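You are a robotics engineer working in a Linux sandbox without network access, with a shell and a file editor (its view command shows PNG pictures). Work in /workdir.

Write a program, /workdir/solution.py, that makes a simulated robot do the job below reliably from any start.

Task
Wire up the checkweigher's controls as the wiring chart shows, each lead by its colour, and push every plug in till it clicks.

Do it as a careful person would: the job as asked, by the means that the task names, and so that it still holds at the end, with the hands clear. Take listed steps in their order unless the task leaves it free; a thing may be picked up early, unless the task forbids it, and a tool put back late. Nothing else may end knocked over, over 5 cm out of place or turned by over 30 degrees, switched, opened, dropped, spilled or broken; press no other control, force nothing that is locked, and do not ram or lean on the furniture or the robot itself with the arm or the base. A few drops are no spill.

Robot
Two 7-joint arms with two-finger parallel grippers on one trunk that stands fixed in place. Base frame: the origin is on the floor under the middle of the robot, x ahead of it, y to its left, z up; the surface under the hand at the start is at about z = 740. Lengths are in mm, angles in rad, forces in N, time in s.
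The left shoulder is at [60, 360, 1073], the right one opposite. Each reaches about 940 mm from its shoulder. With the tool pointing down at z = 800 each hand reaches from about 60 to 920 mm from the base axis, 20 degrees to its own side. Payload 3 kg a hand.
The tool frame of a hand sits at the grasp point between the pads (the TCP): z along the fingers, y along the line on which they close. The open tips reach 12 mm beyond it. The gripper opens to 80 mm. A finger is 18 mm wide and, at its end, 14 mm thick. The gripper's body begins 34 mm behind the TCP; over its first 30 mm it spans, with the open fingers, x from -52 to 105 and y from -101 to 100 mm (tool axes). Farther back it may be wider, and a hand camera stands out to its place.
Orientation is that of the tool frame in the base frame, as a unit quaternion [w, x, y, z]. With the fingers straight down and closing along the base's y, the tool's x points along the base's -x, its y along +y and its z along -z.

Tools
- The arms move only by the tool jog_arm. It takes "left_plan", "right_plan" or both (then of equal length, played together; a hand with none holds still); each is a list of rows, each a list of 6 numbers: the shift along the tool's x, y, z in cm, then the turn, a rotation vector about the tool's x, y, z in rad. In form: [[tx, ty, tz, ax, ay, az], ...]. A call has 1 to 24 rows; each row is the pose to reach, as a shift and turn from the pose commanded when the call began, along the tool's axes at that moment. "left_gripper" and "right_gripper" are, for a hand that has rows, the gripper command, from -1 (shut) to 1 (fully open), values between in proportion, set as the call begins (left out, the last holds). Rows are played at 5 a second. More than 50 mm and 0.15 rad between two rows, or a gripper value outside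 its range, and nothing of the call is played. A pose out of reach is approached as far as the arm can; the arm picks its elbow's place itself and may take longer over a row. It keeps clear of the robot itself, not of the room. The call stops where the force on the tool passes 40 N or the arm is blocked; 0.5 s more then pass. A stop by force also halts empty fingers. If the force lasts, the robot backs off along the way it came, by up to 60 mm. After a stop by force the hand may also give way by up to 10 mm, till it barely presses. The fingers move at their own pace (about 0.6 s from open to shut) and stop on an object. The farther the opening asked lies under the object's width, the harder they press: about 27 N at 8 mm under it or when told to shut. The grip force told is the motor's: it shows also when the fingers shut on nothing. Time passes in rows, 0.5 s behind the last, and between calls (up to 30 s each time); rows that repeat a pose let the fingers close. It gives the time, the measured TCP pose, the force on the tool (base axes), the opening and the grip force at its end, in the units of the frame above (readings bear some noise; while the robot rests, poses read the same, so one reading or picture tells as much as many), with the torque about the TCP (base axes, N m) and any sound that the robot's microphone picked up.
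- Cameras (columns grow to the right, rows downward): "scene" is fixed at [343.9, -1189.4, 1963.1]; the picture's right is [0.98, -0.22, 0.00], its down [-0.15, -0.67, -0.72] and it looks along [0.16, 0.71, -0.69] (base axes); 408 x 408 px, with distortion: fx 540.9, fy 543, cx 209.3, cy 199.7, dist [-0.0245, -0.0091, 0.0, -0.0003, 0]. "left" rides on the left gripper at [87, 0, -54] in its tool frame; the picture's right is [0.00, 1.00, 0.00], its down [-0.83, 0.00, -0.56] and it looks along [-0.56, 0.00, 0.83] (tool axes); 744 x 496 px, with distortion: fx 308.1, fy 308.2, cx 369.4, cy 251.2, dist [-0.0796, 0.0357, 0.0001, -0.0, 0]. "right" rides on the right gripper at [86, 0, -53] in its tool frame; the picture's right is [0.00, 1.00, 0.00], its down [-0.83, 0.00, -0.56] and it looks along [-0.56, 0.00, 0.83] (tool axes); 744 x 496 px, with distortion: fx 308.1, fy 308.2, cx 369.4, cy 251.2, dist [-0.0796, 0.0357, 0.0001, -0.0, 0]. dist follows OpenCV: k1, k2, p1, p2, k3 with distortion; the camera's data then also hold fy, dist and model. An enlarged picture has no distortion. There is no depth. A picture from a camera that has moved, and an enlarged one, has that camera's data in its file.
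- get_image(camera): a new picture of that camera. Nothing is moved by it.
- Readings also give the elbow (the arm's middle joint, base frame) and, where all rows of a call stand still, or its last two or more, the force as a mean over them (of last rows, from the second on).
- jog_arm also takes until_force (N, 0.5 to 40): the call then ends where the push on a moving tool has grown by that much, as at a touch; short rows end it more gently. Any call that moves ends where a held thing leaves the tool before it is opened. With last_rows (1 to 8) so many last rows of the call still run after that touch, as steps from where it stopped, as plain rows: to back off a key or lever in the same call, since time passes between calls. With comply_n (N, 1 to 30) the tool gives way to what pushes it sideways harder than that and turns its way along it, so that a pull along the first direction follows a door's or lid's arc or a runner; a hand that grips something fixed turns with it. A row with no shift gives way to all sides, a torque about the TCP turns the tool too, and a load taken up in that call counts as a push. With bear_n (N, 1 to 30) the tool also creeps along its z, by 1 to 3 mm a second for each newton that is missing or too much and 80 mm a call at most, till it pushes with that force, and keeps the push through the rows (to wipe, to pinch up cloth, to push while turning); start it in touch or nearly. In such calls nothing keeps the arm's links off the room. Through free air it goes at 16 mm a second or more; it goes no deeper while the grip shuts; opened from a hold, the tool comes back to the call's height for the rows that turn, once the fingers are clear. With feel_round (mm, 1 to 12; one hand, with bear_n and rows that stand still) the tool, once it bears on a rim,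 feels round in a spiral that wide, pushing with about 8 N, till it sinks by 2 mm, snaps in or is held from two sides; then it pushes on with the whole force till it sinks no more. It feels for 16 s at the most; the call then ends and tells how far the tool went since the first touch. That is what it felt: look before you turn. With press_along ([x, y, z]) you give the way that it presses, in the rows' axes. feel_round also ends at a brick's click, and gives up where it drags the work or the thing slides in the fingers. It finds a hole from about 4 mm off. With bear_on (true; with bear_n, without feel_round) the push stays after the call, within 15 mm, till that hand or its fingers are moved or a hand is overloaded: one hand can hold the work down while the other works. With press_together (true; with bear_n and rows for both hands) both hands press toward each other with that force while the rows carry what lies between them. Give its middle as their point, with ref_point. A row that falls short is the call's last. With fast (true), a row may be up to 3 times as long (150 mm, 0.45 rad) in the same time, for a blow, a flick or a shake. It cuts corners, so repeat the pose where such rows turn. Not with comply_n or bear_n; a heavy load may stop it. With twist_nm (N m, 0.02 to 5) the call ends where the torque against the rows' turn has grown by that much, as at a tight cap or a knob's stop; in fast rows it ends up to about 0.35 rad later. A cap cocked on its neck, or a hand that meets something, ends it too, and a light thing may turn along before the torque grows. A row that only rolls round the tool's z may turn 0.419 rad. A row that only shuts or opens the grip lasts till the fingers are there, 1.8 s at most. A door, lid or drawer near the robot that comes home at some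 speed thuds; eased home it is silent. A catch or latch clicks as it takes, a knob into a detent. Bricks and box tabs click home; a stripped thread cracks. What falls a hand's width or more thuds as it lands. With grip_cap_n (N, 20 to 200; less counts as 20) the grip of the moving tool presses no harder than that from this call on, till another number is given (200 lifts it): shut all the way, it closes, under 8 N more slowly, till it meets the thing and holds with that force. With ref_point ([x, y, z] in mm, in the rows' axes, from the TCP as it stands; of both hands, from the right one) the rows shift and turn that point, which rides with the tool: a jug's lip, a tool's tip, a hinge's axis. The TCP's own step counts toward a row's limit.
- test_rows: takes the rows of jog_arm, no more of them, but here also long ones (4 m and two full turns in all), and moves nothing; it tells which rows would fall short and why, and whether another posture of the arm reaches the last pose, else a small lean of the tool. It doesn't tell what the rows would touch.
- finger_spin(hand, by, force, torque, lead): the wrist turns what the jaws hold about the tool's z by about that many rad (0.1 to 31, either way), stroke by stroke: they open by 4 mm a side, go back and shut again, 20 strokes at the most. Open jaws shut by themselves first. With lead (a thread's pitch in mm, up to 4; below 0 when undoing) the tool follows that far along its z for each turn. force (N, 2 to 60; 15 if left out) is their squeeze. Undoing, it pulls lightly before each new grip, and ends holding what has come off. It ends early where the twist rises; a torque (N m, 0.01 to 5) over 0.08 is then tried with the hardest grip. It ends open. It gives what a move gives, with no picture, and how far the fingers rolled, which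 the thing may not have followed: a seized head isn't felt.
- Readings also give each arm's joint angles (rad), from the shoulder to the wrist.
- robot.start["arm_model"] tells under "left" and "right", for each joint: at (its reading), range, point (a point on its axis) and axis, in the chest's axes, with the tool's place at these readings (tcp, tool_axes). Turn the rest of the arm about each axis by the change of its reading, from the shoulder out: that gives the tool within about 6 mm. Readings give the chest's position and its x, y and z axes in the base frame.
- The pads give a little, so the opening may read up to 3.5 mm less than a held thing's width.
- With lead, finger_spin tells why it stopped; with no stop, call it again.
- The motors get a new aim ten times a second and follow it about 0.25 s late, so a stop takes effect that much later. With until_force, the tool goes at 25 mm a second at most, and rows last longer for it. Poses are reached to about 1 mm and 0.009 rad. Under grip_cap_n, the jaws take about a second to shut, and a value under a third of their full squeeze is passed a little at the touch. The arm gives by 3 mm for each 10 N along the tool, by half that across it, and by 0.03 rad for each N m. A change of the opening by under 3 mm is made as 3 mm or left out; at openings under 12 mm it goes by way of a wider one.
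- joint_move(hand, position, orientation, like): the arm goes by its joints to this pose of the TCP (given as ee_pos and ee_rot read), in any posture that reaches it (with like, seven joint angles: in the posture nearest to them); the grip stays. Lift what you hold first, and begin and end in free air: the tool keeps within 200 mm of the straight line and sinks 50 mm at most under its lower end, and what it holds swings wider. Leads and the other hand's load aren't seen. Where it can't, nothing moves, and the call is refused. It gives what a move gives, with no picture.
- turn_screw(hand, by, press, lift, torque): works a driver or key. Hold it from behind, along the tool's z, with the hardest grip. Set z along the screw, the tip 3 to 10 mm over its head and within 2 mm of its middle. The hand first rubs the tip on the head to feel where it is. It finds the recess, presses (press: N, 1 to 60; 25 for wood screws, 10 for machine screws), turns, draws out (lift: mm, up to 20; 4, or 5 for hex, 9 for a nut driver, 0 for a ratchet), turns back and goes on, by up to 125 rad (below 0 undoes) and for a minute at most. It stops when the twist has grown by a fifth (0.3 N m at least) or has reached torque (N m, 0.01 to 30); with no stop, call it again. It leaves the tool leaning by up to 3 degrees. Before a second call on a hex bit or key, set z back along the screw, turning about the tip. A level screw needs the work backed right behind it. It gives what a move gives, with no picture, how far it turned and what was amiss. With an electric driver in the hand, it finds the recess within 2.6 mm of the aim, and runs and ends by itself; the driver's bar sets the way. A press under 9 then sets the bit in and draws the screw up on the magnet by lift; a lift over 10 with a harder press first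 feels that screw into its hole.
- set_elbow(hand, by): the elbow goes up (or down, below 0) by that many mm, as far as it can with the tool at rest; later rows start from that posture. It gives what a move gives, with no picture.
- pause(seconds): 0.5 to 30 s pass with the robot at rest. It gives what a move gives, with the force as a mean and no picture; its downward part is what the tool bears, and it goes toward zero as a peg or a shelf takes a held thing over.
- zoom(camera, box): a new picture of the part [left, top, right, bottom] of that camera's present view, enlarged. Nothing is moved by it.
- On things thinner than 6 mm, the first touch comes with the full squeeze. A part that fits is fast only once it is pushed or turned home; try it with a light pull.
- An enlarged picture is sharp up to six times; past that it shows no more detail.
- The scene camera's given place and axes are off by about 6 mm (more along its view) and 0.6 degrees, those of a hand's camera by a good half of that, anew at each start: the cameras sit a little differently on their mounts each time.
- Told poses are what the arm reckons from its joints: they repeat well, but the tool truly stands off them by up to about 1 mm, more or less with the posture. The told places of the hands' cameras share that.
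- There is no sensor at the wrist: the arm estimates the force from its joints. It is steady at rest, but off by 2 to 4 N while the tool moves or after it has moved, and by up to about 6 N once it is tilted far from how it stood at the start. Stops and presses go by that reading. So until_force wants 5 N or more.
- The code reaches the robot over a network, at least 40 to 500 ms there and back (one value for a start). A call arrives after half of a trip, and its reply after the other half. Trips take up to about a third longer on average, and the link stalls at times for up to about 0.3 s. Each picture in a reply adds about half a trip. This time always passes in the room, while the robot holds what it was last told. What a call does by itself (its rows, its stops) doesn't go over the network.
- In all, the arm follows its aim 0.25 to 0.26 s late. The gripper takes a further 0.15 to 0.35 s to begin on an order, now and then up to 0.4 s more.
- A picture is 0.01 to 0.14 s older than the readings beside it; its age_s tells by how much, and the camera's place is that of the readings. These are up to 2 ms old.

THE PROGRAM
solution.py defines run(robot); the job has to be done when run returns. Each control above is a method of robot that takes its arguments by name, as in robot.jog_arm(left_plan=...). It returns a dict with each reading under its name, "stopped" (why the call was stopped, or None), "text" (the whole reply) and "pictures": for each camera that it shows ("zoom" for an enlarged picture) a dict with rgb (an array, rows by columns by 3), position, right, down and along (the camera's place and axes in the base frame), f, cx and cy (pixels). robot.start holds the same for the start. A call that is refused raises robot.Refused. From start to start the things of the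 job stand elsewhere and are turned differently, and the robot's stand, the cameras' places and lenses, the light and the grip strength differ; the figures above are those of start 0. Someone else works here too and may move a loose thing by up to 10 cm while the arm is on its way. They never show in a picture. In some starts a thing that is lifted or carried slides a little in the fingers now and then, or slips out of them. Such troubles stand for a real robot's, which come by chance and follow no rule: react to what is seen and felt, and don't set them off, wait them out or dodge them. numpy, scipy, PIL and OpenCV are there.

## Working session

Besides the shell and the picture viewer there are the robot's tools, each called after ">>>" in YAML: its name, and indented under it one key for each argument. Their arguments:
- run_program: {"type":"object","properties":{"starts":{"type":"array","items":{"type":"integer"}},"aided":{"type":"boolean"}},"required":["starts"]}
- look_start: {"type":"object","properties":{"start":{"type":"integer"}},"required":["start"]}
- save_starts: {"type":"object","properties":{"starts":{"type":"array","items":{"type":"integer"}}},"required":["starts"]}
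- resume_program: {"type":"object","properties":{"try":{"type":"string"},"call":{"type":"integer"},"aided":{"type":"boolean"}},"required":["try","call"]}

Start 0 reads:
time: 0.0
left_ee_pos: [619.5, 215.6, 1094.9]
left_ee_rot: [0.0, 0.0, 1.0, 0.0]
left_wrist_force: [0.0, 0.0, 0.0]
left_ft_torque: [0.0, 0.0, 0.0]
left_width: 80.0
left_finger_force: 0.1
left_joint angles: [0.164, 0.073, 0.091, 1.915, -0.007, 1.154, 0.258]
left_elbow: [162.7, 334.8, 1382.1]
right_ee_pos: [513.5, -194.1, 1108.6]
right_ee_rot: [0.0, 0.0, 1.0, 0.0]
right_wrist_force: [0.0, 0.0, 0.0]
right_ft_torque: [0.0, 0.0, 0.0]
right_width: 80.0
right_finger_force: 0.0
right_joint angles: [0.194, -0.223, 0.147, 2.218, 0.037, 1.145, 0.323]
right_elbow: [67.0, -346.0, 1399.1]
chest position: [-0.1, -0.1, 1073.0]
chest axes: [[1.0, 0.0, 0.0], [0.0, 1.0, 0.0], [0.0, 0.0, 1.0]]
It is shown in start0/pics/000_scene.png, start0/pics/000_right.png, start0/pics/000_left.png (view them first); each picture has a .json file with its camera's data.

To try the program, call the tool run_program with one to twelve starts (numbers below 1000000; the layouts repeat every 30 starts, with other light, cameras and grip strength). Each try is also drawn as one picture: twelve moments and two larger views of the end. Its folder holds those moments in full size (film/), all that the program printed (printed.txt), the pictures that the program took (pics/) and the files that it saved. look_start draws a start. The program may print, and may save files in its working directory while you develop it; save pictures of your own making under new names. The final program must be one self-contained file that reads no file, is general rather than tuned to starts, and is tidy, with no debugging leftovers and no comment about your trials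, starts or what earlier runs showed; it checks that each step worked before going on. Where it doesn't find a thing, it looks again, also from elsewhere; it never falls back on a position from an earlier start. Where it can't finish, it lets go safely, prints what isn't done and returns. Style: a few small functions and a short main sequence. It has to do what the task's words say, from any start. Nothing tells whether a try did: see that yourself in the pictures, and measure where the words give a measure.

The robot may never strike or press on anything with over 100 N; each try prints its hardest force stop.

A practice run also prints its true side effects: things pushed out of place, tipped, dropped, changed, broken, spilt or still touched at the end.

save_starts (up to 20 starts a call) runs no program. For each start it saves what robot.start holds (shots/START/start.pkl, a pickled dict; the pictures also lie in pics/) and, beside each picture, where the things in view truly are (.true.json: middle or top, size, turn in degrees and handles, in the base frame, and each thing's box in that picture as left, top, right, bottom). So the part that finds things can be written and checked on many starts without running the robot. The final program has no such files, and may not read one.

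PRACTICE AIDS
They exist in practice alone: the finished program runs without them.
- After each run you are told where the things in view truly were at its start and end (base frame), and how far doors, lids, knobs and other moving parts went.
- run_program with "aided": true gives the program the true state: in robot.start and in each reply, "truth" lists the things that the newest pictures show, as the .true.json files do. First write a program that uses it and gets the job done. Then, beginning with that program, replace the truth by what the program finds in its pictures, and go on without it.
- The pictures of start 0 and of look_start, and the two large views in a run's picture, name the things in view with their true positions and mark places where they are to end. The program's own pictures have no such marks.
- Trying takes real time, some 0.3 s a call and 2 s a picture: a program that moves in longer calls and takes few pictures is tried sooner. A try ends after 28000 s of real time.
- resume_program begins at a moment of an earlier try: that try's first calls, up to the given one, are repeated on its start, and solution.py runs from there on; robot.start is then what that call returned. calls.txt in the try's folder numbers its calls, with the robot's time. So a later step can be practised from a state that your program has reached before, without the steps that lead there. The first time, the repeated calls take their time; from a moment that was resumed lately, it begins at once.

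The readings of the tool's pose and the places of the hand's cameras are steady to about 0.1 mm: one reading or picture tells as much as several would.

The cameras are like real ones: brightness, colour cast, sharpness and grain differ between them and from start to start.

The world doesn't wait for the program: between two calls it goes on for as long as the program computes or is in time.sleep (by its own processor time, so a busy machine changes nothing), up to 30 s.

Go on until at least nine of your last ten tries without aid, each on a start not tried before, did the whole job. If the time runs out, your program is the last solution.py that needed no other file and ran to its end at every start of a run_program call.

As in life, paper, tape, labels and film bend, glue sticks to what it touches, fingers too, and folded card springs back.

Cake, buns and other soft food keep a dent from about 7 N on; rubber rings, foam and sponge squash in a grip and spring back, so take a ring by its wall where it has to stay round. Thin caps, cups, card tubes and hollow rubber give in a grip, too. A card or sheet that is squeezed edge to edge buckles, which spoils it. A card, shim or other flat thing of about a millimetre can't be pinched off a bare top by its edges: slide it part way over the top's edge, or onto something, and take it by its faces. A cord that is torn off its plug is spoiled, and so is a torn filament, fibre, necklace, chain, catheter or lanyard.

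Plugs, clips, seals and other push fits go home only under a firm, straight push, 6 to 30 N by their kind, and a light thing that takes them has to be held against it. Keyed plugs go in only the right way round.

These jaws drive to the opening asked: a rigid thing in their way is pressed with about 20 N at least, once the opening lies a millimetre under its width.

```bash
cd /workdir && ls -laR . | head -50 && cat start0/pics/*.json && nproc && free -g && python3 -c "import cv2,numpy,scipy,sys;print(cv2.__version__,numpy.__version__,scipy.__version__,sys.version)"
```

```text
.:
total 16
drwxr-xr-x  4 agent agent 4096 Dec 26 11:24 .
drwxr-xr-x 22 root  root  4096 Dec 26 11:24 ..
drwxr-xr-x  2 agent agent 4096 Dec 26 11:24 pics
drwxr-xr-x  3 agent agent 4096 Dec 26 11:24 start0

./pics:
total 8
drwxr-xr-x 2 agent agent 4096 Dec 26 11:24 .
drwxr-xr-x 4 agent agent 4096 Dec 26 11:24 ..

./start0:
total 12
drwxr-xr-x 3 agent agent 4096 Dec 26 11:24 .
drwxr-xr-x 4 agent agent 4096 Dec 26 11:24 ..
drwxr-xr-x 2 agent agent 4096 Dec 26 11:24 pics

./start0/pics:
total 1356
drwxr-xr-x 2 agent agent   4096 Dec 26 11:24 .
drwxr-xr-x 3 agent agent   4096 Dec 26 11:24 ..
-rw-r--r-- 1 agent agent    269 Jan  1  1970 000_left.json
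-rw-r--r-- 1 agent agent 549294 Jan  1  1970 000_left.png
-rw-r--r-- 1 agent agent    268 Jan  1  1970 000_right.json
-rw-r--r-- 1 agent agent 564020 Jan  1  1970 000_right.png
-rw-r--r-- 1 agent agent    274 Jan  1  1970 000_scene.json
-rw-r--r-- 1 agent agent 246987 Jan  1  1970 000_scene.png
{"position": [533.2, 215.7, 1148.3], "right": [-0.0001, 1.0, -0.0006], "down": [0.827, 0.0004, 0.5622], "along": [0.5622, -0.0005, -0.827], "f": 308.1, "cx": 369.4, "cy": 251.2, "fy": 308.2, "dist": [-0.0796, 0.0357, 0.0001, -0.0, 0], "model": "radial", "age_s": 0.015}{"position": [427.6, -193.5, 1161.5], "right": [0.0014, 1.0, -0.0003], "down": [0.8271, -0.001, 0.562], "along": [0.562, -0.001, -0.8271], "f": 308.1, "cx": 369.4, "cy": 251.2, "fy": 308.2, "dist": [-0.0796, 0.0357, 0.0001, -0.0, 0], "model": "radial", "age_s": 0.031}{"position": [343.9, -1189.4, 1963.1], "right": [0.9754, -0.2205, 0.0], "down": [-0.152, -0.6722, -0.7246], "along": [0.1598, 0.7068, -0.6892], "f": 540.9, "cx": 209.3, "cy": 199.7, "fy": 543.0, "dist": [-0.0245, -0.0091, 0.0, -0.0003, 0], "model": "radial", "age_s": 0.094}2
               total        used        free      shared  buff/cache   available
Mem:               3           0           3           0           0           3
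Swap:              0           0           0
4.12.0 2.3.5 1.16.1 3.13.15 (main, Aug  5 2026, 12:25:43) [GCC 15.3.0]
```

View /workdir/start0/pics/000_scene.png

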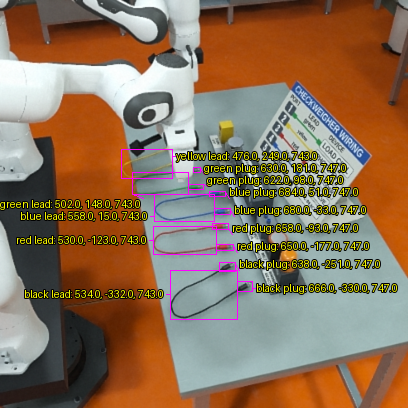

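View /workdir/start0/pics/000_right.png

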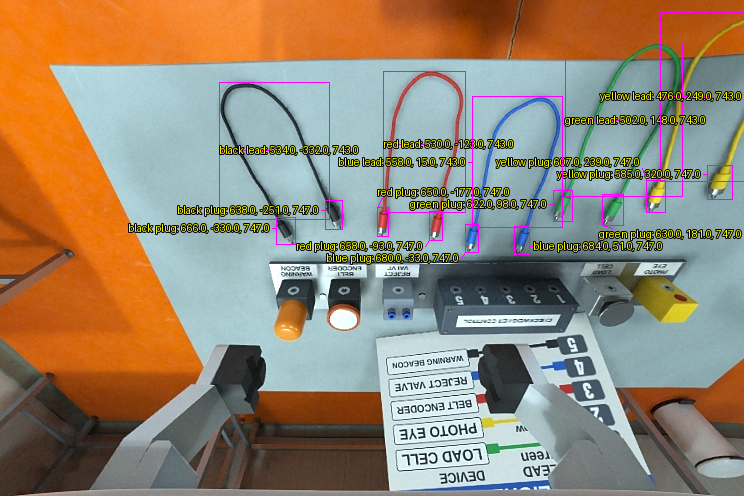

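View /workdir/start0/pics/000_left.png

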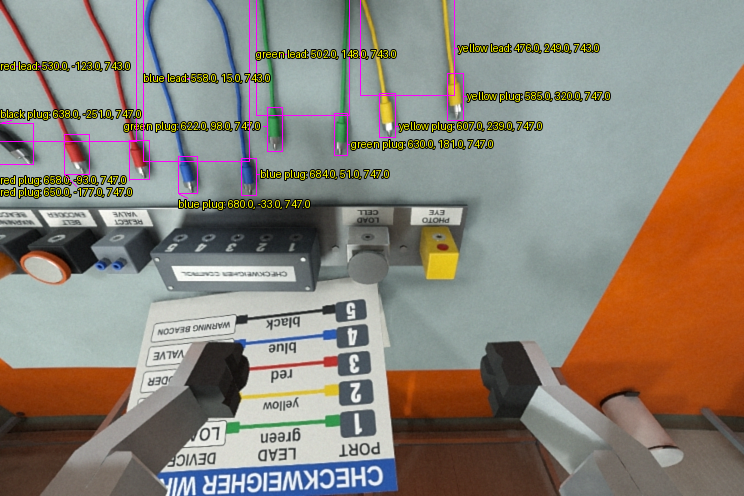

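>>> save_starts:
  starts: [0,1,2,3,4,5,6,7,8,9,10,11,12,13,14,15,16,17,18,19]

```text
shots/0: start.pkl, pics/000_scene.true.json, pics/000_right.true.json, pics/000_left.true.json
shots/1: start.pkl, pics/000_scene.true.json, pics/000_right.true.json, pics/000_left.true.json
shots/2: start.pkl, pics/000_scene.true.json, pics/000_right.true.json, pics/000_left.true.json
shots/3: start.pkl, pics/000_scene.true.json, pics/000_right.true.json, pics/000_left.true.json
shots/4: start.pkl, pics/000_scene.true.json, pics/000_right.true.json, pics/000_left.true.json
shots/5: start.pkl, pics/000_scene.true.json, pics/000_right.true.json, pics/000_left.true.json
shots/6: start.pkl, pics/000_scene.true.json, pics/000_right.true.json, pics/000_left.true.json
shots/7: start.pkl, pics/000_scene.true.json, pics/000_right.true.json, pics/000_left.true.json
shots/8: start.pkl, pics/000_scene.true.json, pics/000_right.true.json, pics/000_left.true.json
shots/9: start.pkl, pics/000_scene.true.json, pics/000_right.true.json, pics/000_left.true.json
shots/10: start.pkl, pics/000_scene.true.json, pics/000_right.true.json, pics/000_left.true.json
shots/11: start.pkl, pics/000_scene.true.json, pics/000_right.true.json, pics/000_left.true.json
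shots/12: start.pkl, pics/000_scene.true.json, pics/000_right.true.json, pics/000_left.true.json
shots/13: start.pkl, pics/000_scene.true.json, pics/000_right.true.json, pics/000_left.true.json
shots/14: start.pkl, pics/000_scene.true.json, pics/000_right.true.json, pics/000_left.true.json
shots/15: start.pkl, pics/000_scene.true.json, pics/000_right.true.json, pics/000_left.true.json
shots/16: start.pkl, pics/000_scene.true.json, pics/000_right.true.json, pics/000_left.true.json
shots/17: start.pkl, pics/000_scene.true.json, pics/000_right.true.json, pics/000_left.true.json
shots/18: start.pkl, pics/000_scene.true.json, pics/000_right.true.json, pics/000_left.true.json
shots/19: start.pkl, pics/000_scene.true.json, pics/000_right.true.json, pics/000_left.true.json
```

```bash
cd /workdir && ls -R shots/0 && cat shots/0/pics/000_right.true.json && python3 -c "
import pickle
d=pickle.load(open('shots/0/start.pkl','rb'))
for k,v in d.items():
    if k=='pictures':
        for c,p in v.items(): print(c,{a:(b if a!='rgb' else b.shape) for a,b in p.items()})
    else: print(k,repr(v))
"
```

```text
shots/0:
pics
start.pkl

shots/0/pics:
000_left.json
000_left.png
000_left.true.json
000_right.json
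000_right.png
000_right.true.json
000_scene.json
000_scene.png
000_scene.true.json
{"time_s": 0.0, "things": [{"name": "green lead", "centre": [502.0, 148.0, 743.0], "corners": [[427.0, 121.0, 742.0], [598.0, 100.0, 747.0], [605.0, 184.0, 747.0], [432.0, 175.0, 742.0]], "top_z": 747.0, "box": [565, 43, 682, 196]}, {"name": "green plug", "centre": [630.0, 181.0, 747.0], "size": [15.0, 15.0, 50.0], "yaw": -96.0, "tilt": 90, "foot_top_z": [740.0, 755.0], "box": [602, 194, 623, 225]}, {"name": "green plug", "centre": [622.0, 98.0, 747.0], "size": [15.0, 15.0, 50.0], "yaw": -95.0, "tilt": 90, "foot_top_z": [740.0, 755.0], "box": [553, 190, 572, 221]}, {"name": "yellow lead", "centre": [476.0, 249.0, 743.0], "corners": [[401.0, 263.0, 741.0], [414.0, 202.0, 742.0], [583.0, 235.0, 747.0], [562.0, 313.0, 747.0]], "top_z": 747.0, "box": [660, 12, 761, 181]}, {"name": "yellow plug", "centre": [585.0, 320.0, 747.0], "size": [15.0, 15.0, 50.0], "yaw": -75.0, "tilt": 90, "foot_top_z": [740.0, 755.0], "box": [707, 165, 732, 199]}, {"name": "yellow plug", "centre": [607.0, 239.0, 747.0], "size": [15.0, 15.0, 50.0], "yaw": -80.0, "tilt": 90, "foot_top_z": [740.0, 755.0], "box": [646, 180, 665, 212]}, {"name": "red lead", "centre": [530.0, -123.0, 743.0], "corners": [[451.0, -137.0, 742.0], [625.0, -174.0, 747.0], [633.0, -91.0, 747.0], [465.0, -83.0, 742.0]], "top_z": 747.0, "box": [383, 71, 465, 212]}, {"name": "red plug", "centre": [658.0, -93.0, 747.0], "size": [15.0, 15.0, 50.0], "yaw": -95.0, "tilt": 90, "foot_top_z": [740.0, 755.0], "box": [429, 211, 442, 240]}, {"name": "red plug", "centre": [650.0, -177.0, 747.0], "size": [15.0, 15.0, 50.0], "yaw": -95.0, "tilt": 90, "foot_top_z": [740.0, 755.0], "box": [377, 207, 388, 236]}, {"name": "blue lead", "centre": [558.0, 15.0, 743.0],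 "corners": [[490.0, -12.0, 742.0], [655.0, -32.0, 747.0], [659.0, 52.0, 747.0], [484.0, 45.0, 742.0]], "top_z": 747.0, "box": [472, 96, 562, 227]}, {"name": "blue plug", "centre": [684.0, 51.0, 747.0], "size": [15.0, 15.0, 50.0], "yaw": -93.0, "tilt": 90, "foot_top_z": [740.0, 755.0], "box": [514, 226, 529, 254]}, {"name": "blue plug", "centre": [680.0, -33.0, 747.0], "size": [15.0, 15.0, 50.0], "yaw": -93.0, "tilt": 90, "foot_top_z": [740.0, 755.0], "box": [465, 224, 478, 252]}, {"name": "black lead", "centre": [534.0, -332.0, 743.0], "corners": [[461.0, -330.0, 742.0], [476.0, -385.0, 742.0], [642.0, -338.0, 747.0], [614.0, -259.0, 747.0]], "top_z": 747.0, "box": [219, 82, 329, 219]}, {"name": "black plug", "centre": [638.0, -251.0, 747.0], "size": [15.0, 15.0, 50.0], "yaw": -71.0, "tilt": 90, "foot_top_z": [740.0, 755.0], "box": [325, 200, 342, 229]}, {"name": "black plug", "centre": [666.0, -330.0, 747.0], "size": [15.0, 15.0, 50.0], "yaw": -71.0, "tilt": 90, "foot_top_z": [740.0, 755.0], "box": [276, 217, 295, 244]}]}stopped None
text 'time: 0.0\nleft_ee_pos: [619.5, 215.6, 1094.9]\nleft_ee_rot: [0.0, 0.0, 1.0, 0.0]\nleft_wrist_force: [0.0, 0.0, 0.0]\nleft_ft_torque: [0.0, 0.0, 0.0]\nleft_width: 80.0\nleft_finger_force: 0.1\nleft_joint angles: [0.164, 0.073, 0.091, 1.915, -0.007, 1.154, 0.258]\nleft_elbow: [162.7, 334.8, 1382.1]\nright_ee_pos: [513.5, -194.1, 1108.6]\nright_ee_rot: [0.0, 0.0, 1.0, 0.0]\nright_wrist_force: [0.0, 0.0, 0.0]\nright_ft_torque: [0.0, 0.0, 0.0]\nright_width: 80.0\nright_finger_force: 0.0\nright_joint angles: [0.194, -0.223, 0.147, 2.218, 0.037, 1.145, 0.323]\nright_elbow: [67.0, -346.0, 1399.1]\nchest position: [-0.1, -0.1, 1073.0]\nchest axes: [[1.0, 0.0, 0.0], [0.0, 1.0, 0.0], [0.0, 0.0, 1.0]]'
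time 0.0
left_ee_pos [619.5, 215.6, 1094.9]
left_ee_rot [0.0, 0.0, 1.0, 0.0]
left_wrist_force [0.0, 0.0, 0.0]
left_ft_torque [0.0, 0.0, 0.0]
left_width 80.0
left_finger_force 0.1
left_joint angles [0.164, 0.073, 0.091, 1.915, -0.007, 1.154, 0.258]
left_elbow [162.7, 334.8, 1382.1]
right_ee_pos [513.5, -194.1, 1108.6]
right_ee_rot [0.0, 0.0, 1.0, 0.0]
right_wrist_force [0.0, 0.0, 0.0]
right_ft_torque [0.0, 0.0, 0.0]
right_width 80.0
right_finger_force 0.0
right_joint angles [0.194, -0.223, 0.147, 2.218, 0.037, 1.145, 0.323]
right_elbow [67.0, -346.0, 1399.1]
chest position [-0.1, -0.1, 1073.0]
chest axes [[1.0, 0.0, 0.0], [0.0, 1.0, 0.0], [0.0, 0.0, 1.0]]
scene {'position': array([  343.9, -1189.4,  1963.1]), 'right': array([ 0.9754, -0.2205,  0.    ]), 'down': array([-0.152 , -0.6722, -0.7246]), 'along': array([ 0.1598,  0.7068, -0.6892]), 'f': 540.9, 'cx': 209.3, 'cy': 199.7, 'fy': 543.0, 'dist': array([-0.0245, -0.0091,  0.    , -0.0003,  0.    ]), 'model': 'radial', 'age_s': 0.094, 'rgb': (408, 408, 3)}
right {'position': array([ 427.6, -193.5, 1161.5]), 'right': array([ 1.4e-03,  1.0e+00, -3.0e-04]), 'down': array([ 0.8271, -0.001 ,  0.562 ]), 'along': array([ 0.562 , -0.001 , -0.8271]), 'f': 308.1, 'cx': 369.4, 'cy': 251.2, 'fy': 308.2, 'dist': array([-0.0796,  0.0357,  0.0001, -0.    ,  0.    ]), 'model': 'radial', 'age_s': 0.031, 'rgb': (496, 744, 3)}
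left {'position': array([ 533.2,  215.7, 1148.3]), 'right': array([-1.e-04,  1.e+00, -6.e-04]), 'down': array([8.270e-01, 4.000e-04, 5.622e-01]), 'along': array([ 5.622e-01, -5.000e-04, -8.270e-01]), 'f': 308.1, 'cx': 369.4, 'cy': 251.2, 'fy': 308.2, 'dist': array([-0.0796,  0.0357,  0.0001, -0.    ,  0.    ]), 'model': 'radial', 'age_s': 0.015, 'rgb': (496, 744, 3)}
arm_model {'left': {'at': [0.16371, 0.074, 0.09163, 1.91428, -0.0075, 1.15331, 0.25813], 'range': [[-2.86234, 2.86234], [-1.72788, 1.72788], [-2.86234, 2.86234], [0.10472, 3.03687], [-2.86234, 2.86234], [-0.57596, 3.12414], [-3.64774, 2.07694]], 'point': [[60.0, 360.0, 0.0], [60.0, 360.0, 0.0], [83.0, 356.2, 315.1], [162.7, 335.4, 309.1], [534.6, 237.9, 228.9], [534.6, 237.9, 228.9], [619.7, 215.4, 121.9]], 'axis': [[0.0, 0.0, -1.0], [0.1629, 0.9866, 0.0], [-0.0729, 0.012, -0.9973], [0.2522, 0.9676, -0.0068], [-0.884, 0.2332, 0.4052], [0.2552, 0.9669, 0.0001], [-0.0004, 0.0, 1.0]], 'slides': [False, False, False, False, False, False, False], 'tcp': [619.7, 215.4, 21.9], 'tool_axes': [[-1.0, -0.0001, -0.0004], [-0.0001, 1.0, 0.0], [0.0004, 0.0, -1.0]]}, 'right': {'at': [0.19373, -0.22393, 0.14696, 2.21849, 0.03578, 1.14476, 0.32306], 'range': [[-2.86234, 2.86234], [-1.72788, 1.72788], [-2.86234, 2.86234], [0.10472, 3.03687], [-2.86234, 2.86234], [-0.57596, 3.12414], [-3.64774, 2.07694]], 'point': [[60.0, -360.0, 0.0], [60.0, -360.0, 0.0], [-8.9, -373.5, 308.1], [66.9, -346.3, 326.2], [430.0, -222.0, 242.7], [430.0, -222.0, 242.7], [513.4, -194.1, 135.7]], 'axis': [[0.0, 0.0, 1.0], [-0.1925, 0.9813, 0.0], [-0.2179, -0.0428, 0.975], [-0.3306, 0.9432, -0.0325], [0.8638, 0.2885, -0.4131], [-0.3167, 0.9485, 0.0001], [0.0001, 0.0001, -1.0]], 'slides': [False, False, False, False, False, False, False], 'tcp': [513.5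, -194.1, 35.7], 'tool_axes': [[-1.0, 0.0009, -0.0001], [0.0009, 1.0, 0.0001], [0.0001, 0.0001, -1.0]]}}
```

```bash
cd /workdir && mkdir -p v && python3 -c "
import pickle,numpy as np,cv2
for g in range(5):
    rows=[]
    for s in range(g*4,g*4+4):
        d=pickle.load(open(f'shots/{s}/start.pkl','rb'))
        P=d['pictures']
        sc=np.zeros((496,408,3),np.uint8); sc[:408]=P['scene']['rgb']
        rows.append(np.hstack([sc,P['left']['rgb'][::-1,::-1],P['right']['rgb'][::-1,::-1]]))
    cv2.imwrite(f'v/g{g}.png',np.vstack(rows)[...,::-1])
"
```

```text
(no output)
```

View /workdir/v/g0.png

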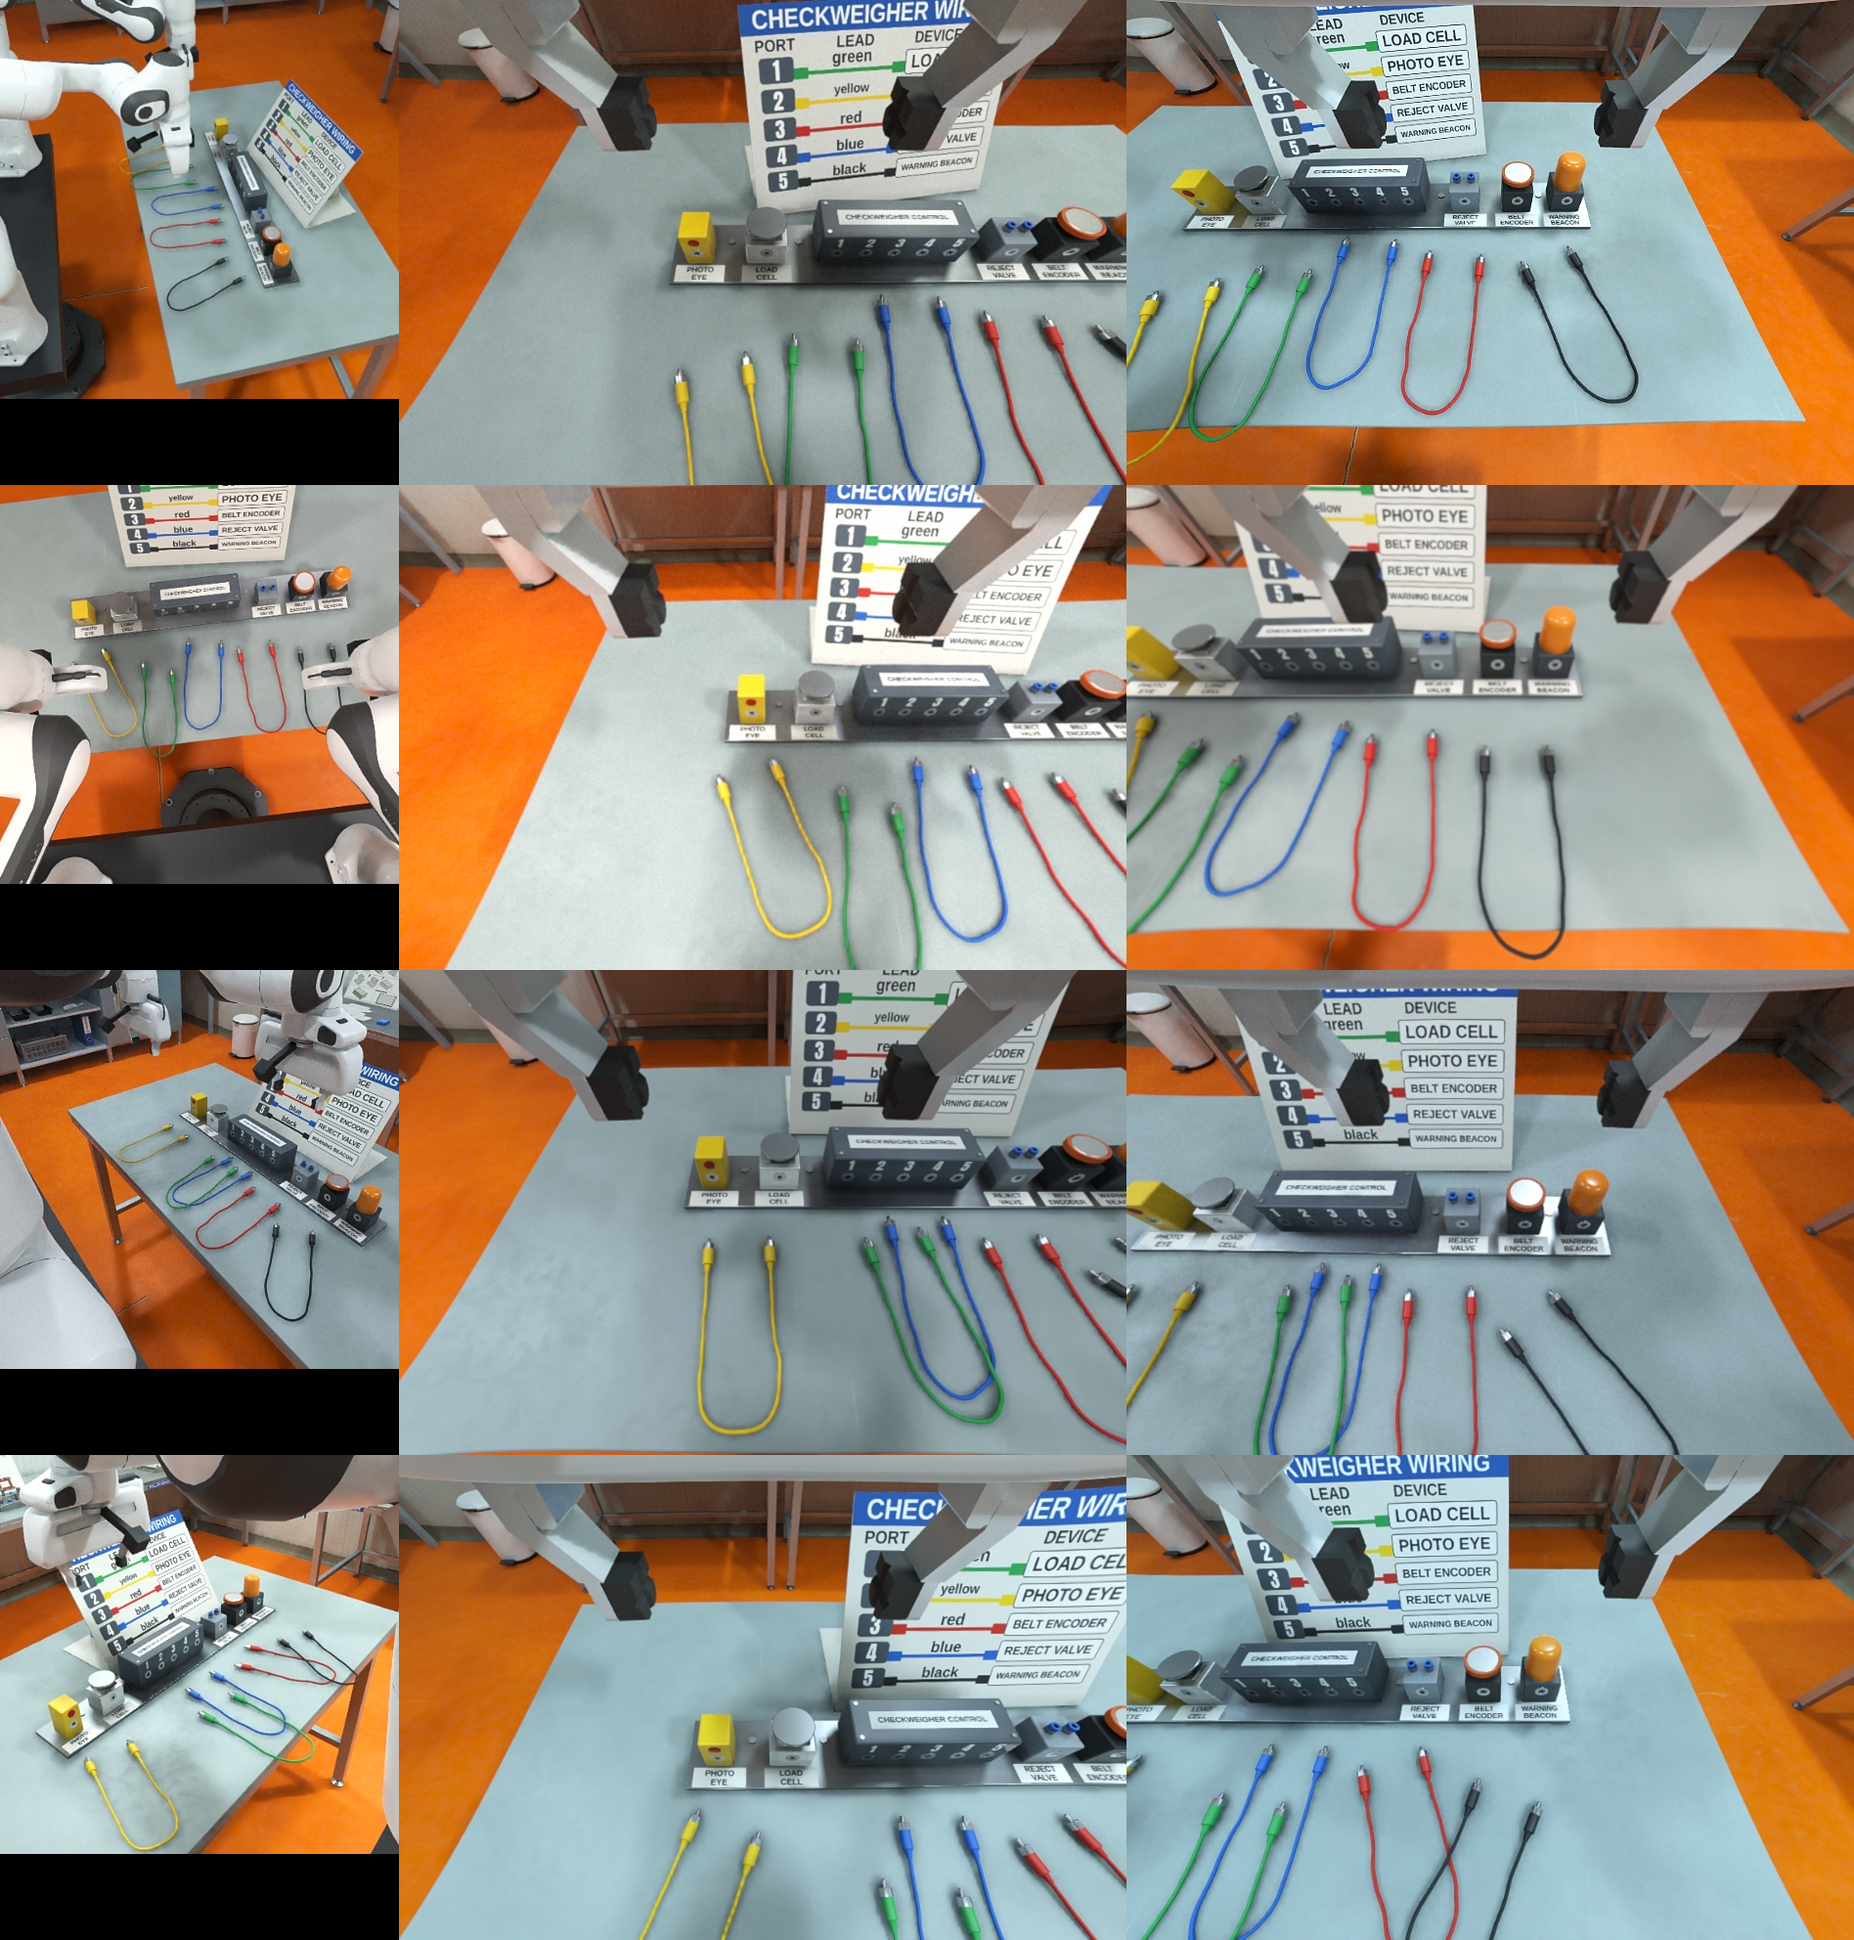

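View /workdir/v/g1.png

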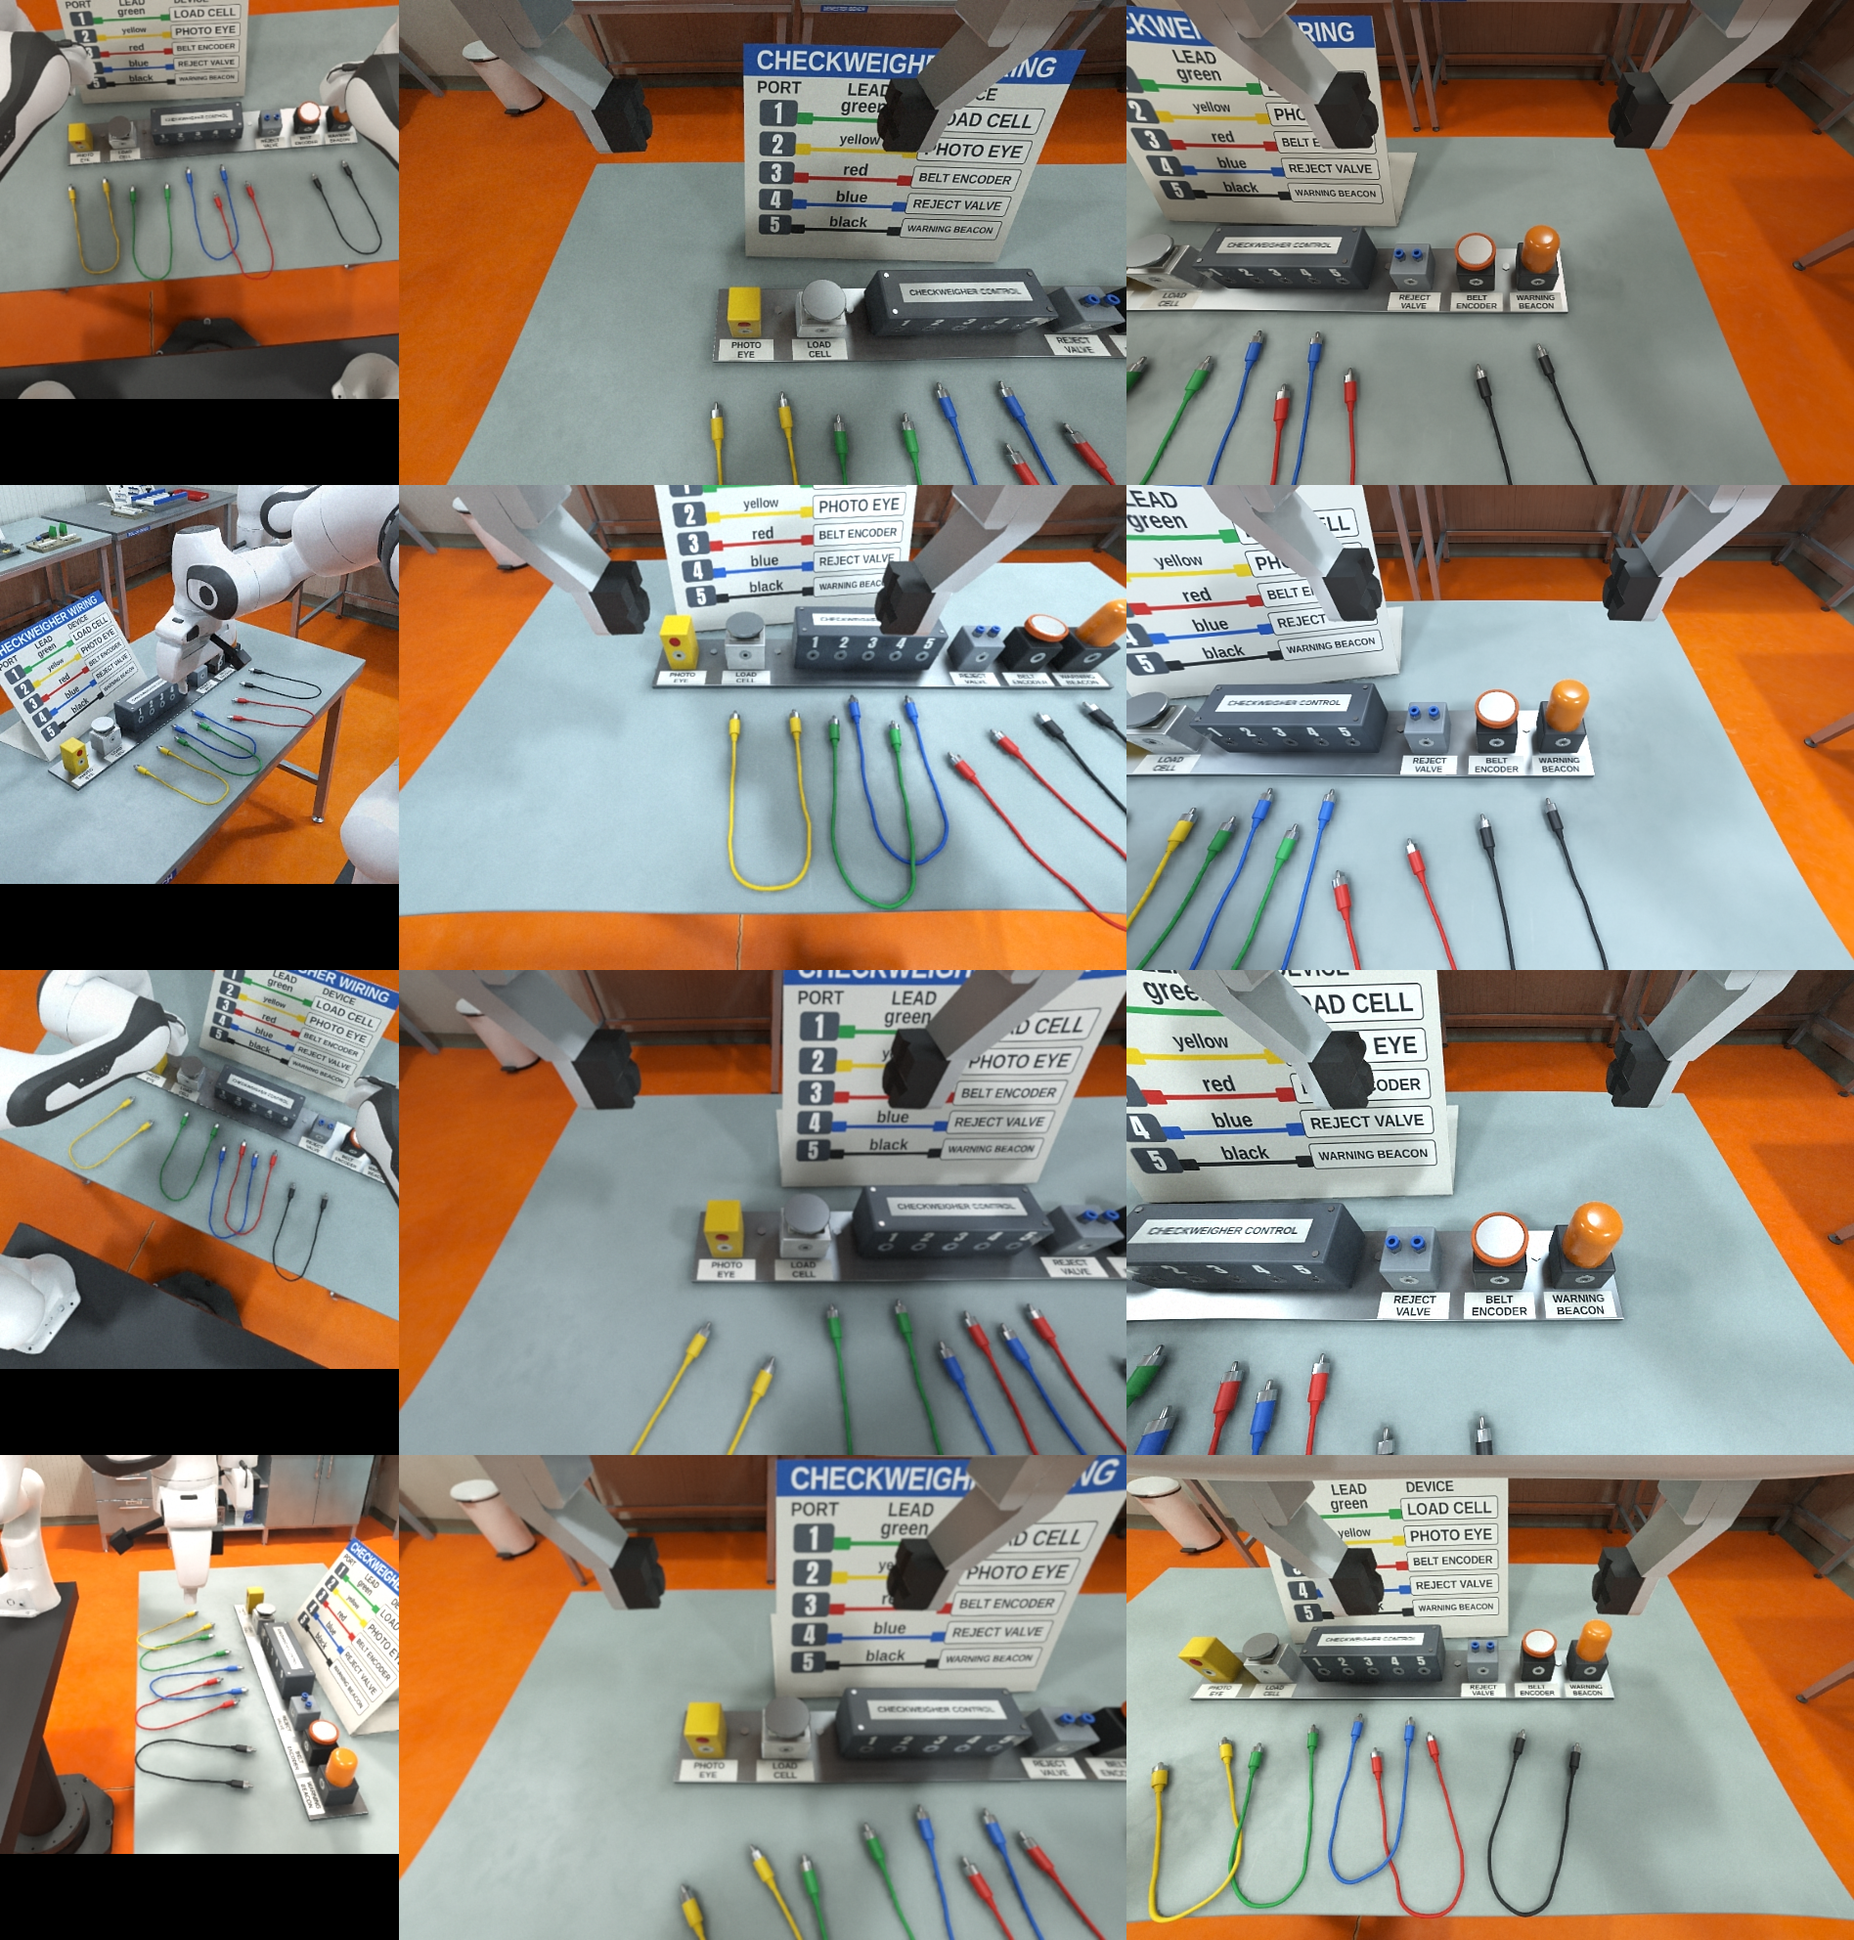

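```bash
cd /workdir && python3 -c "
import pickle,numpy as np,cv2,json
ims=[]
for s in range(8,20):
    d=pickle.load(open(f'shots/{s}/start.pkl','rb'))
    P=d['pictures']
    ims.append(cv2.resize(P['right']['rgb'][::-1,::-1],(558,372),interpolation=cv2.INTER_AREA))
cv2.imwrite('v/g.png',np.vstack([np.hstack(ims[i:i+3]) for i in range(0,12,3)])[...,::-1])
for s in range(20):
    d=pickle.load(open(f'shots/{s}/start.pkl','rb'))
    T={}
    for c in ['scene','left','right']:
        for t in json.load(open(f'shots/{s}/pics/000_{c}.true.json'))['things']:
            T[(t['name'],tuple(t['centre']))]=t
    pl=[t for t in T.values() if 'plug' in t['name']]
    c=np.array([t['centre'] for t in pl]); y=[t['yaw'] for t in pl]
    print(s,d['left_ee_pos'],d['right_ee_pos'],len(pl),c.min(0),c.max(0),min(y),max(y),{t['name'] for t in T.values() if 'plug' not in t['name'] and 'lead' not in t['name']}, round(d['pictures']['left']['f']),d['chest position'])
"
```

```text
0 [619.5, 215.6, 1094.9] [513.5, -194.1, 1108.6] 10 [ 585. -330.  747.] [684. 320. 747.] -96.0 -71.0 set() 308 [-0.1, -0.1, 1073.0]
1 [511.8, 237.7, 1105.3] [479.0, -284.5, 1047.2] 10 [ 550. -356.  747.] [626. 306. 747.] -101.0 -70.0 set() 308 [-0.1, -0.2, 1073.0]
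2 [505.0, 184.5, 1069.0] [575.0, -243.5, 1088.1] 10 [ 554. -336.  747.] [637. 264. 747.] -90.0 -53.0 set() 308 [0.1, 0.1, 1072.9]
3 [642.0, 152.6, 1097.5] [546.9, -353.7, 1089.2] 10 [ 533. -403.  747.] [628. 247. 748.] -115.0 -70.0 set() 308 [-0.1, 0.0, 1073.1]
4 [624.9, 239.0, 1115.1] [561.4, -313.3, 1103.3] 10 [ 507. -380.  747.] [574. 298. 747.] -90.0 -72.0 {'wiring chart'} 308 [-0.1, -0.1, 1072.9]
5 [508.6, 237.2, 1040.1] [655.8, -184.0, 1059.2] 10 [ 590. -259.  747.] [685. 278. 747.] -96.0 -64.0 set() 308 [0.1, -0.1, 1072.9]
6 [573.6, 315.6, 1068.6] [638.3, -181.6, 1017.5] 10 [ 512. -175.  747.] [579. 391. 747.] -117.0 -78.0 {'wiring chart'} 308 [0.0, -0.0, 1073.0]
7 [644.2, 138.7, 1073.5] [494.2, -263.3, 1102.0] 10 [ 542. -387.  747.] [624. 220. 748.] -106.0 -59.0 {'wiring chart'} 308 [0.0, -0.2, 1073.0]
8 [573.9, 273.2, 1031.9] [486.1, -210.3, 1091.5] 10 [ 489. -271.  747.] [629. 320. 747.] -121.0 -66.0 set() 308 [-0.1, 0.1, 1073.0]
9 [488.8, 183.7, 1017.0] [608.0, -193.4, 1087.5] 10 [ 544. -308.  747.] [621. 337. 748.] -111.0 -66.0 set() 308 [0.1, 0.0, 1072.8]
10 [483.8, 265.2, 1102.1] [537.7, -254.0, 1032.1] 10 [ 613. -339.  747.] [679. 327. 747.] -108.0 -81.0 set() 308 [0.0, 0.1, 1073.0]
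11 [496.3, 182.7, 1055.7] [608.5, -283.3, 1119.6] 10 [ 497. -271.  747.] [587. 267. 747.] -114.0 -78.0 set() 308 [-0.1, 0.0, 1072.9]
12 [526.9, 229.5, 1015.8] [538.9, -325.3, 1110.4] 10 [ 521. -352.  747.] [572. 274. 747.] -90.0 -70.0 set() 308 [-0.1, -0.0, 1073.2]
13 [510.8, 162.7, 1013.9] [553.7, -248.8, 1057.2] 10 [ 560. -362.  747.] [618. 274. 747.] -116.0 -73.0 set() 308 [-0.1, -0.1, 1073.0]
14 [661.6, 225.7, 1075.4] [567.8, -373.9, 1082.0] 10 [ 539. -308.  747.] [635. 221. 747.] -96.0 -74.0 set() 308 [-0.0, 0.1, 1073.0]
15 [517.0, 277.7, 1039.8] [477.9, -222.9, 1108.6] 10 [ 501. -225.  747.] [629. 296. 748.] -113.0 -70.0 set() 308 [-0.1, 0.0, 1072.9]
16 [461.6, 344.0, 1019.0] [613.8, -120.1, 1034.8] 10 [ 545. -169.  747.] [674. 410. 747.] -99.0 -87.0 set() 308 [0.2, -0.1, 1072.9]
17 [542.3, 321.8, 1123.0] [629.9, -226.3, 1074.5] 10 [ 551. -230.  747.] [685. 367. 747.] -114.0 -81.0 set() 308 [-0.1, -0.1, 1073.1]
18 [477.9, 266.0, 1058.5] [584.1, -176.6, 1061.6] 10 [ 624. -223.  747.] [681. 433. 747.] -108.0 -72.0 set() 308 [-0.1, 0.0, 1073.0]
19 [492.4, 283.6, 1086.0] [661.2, -138.3, 1065.0] 10 [ 566. -234.  747.] [673. 362. 747.] -104.0 -64.0 {'wiring chart'} 308 [0.1, 0.1, 1072.9]
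```

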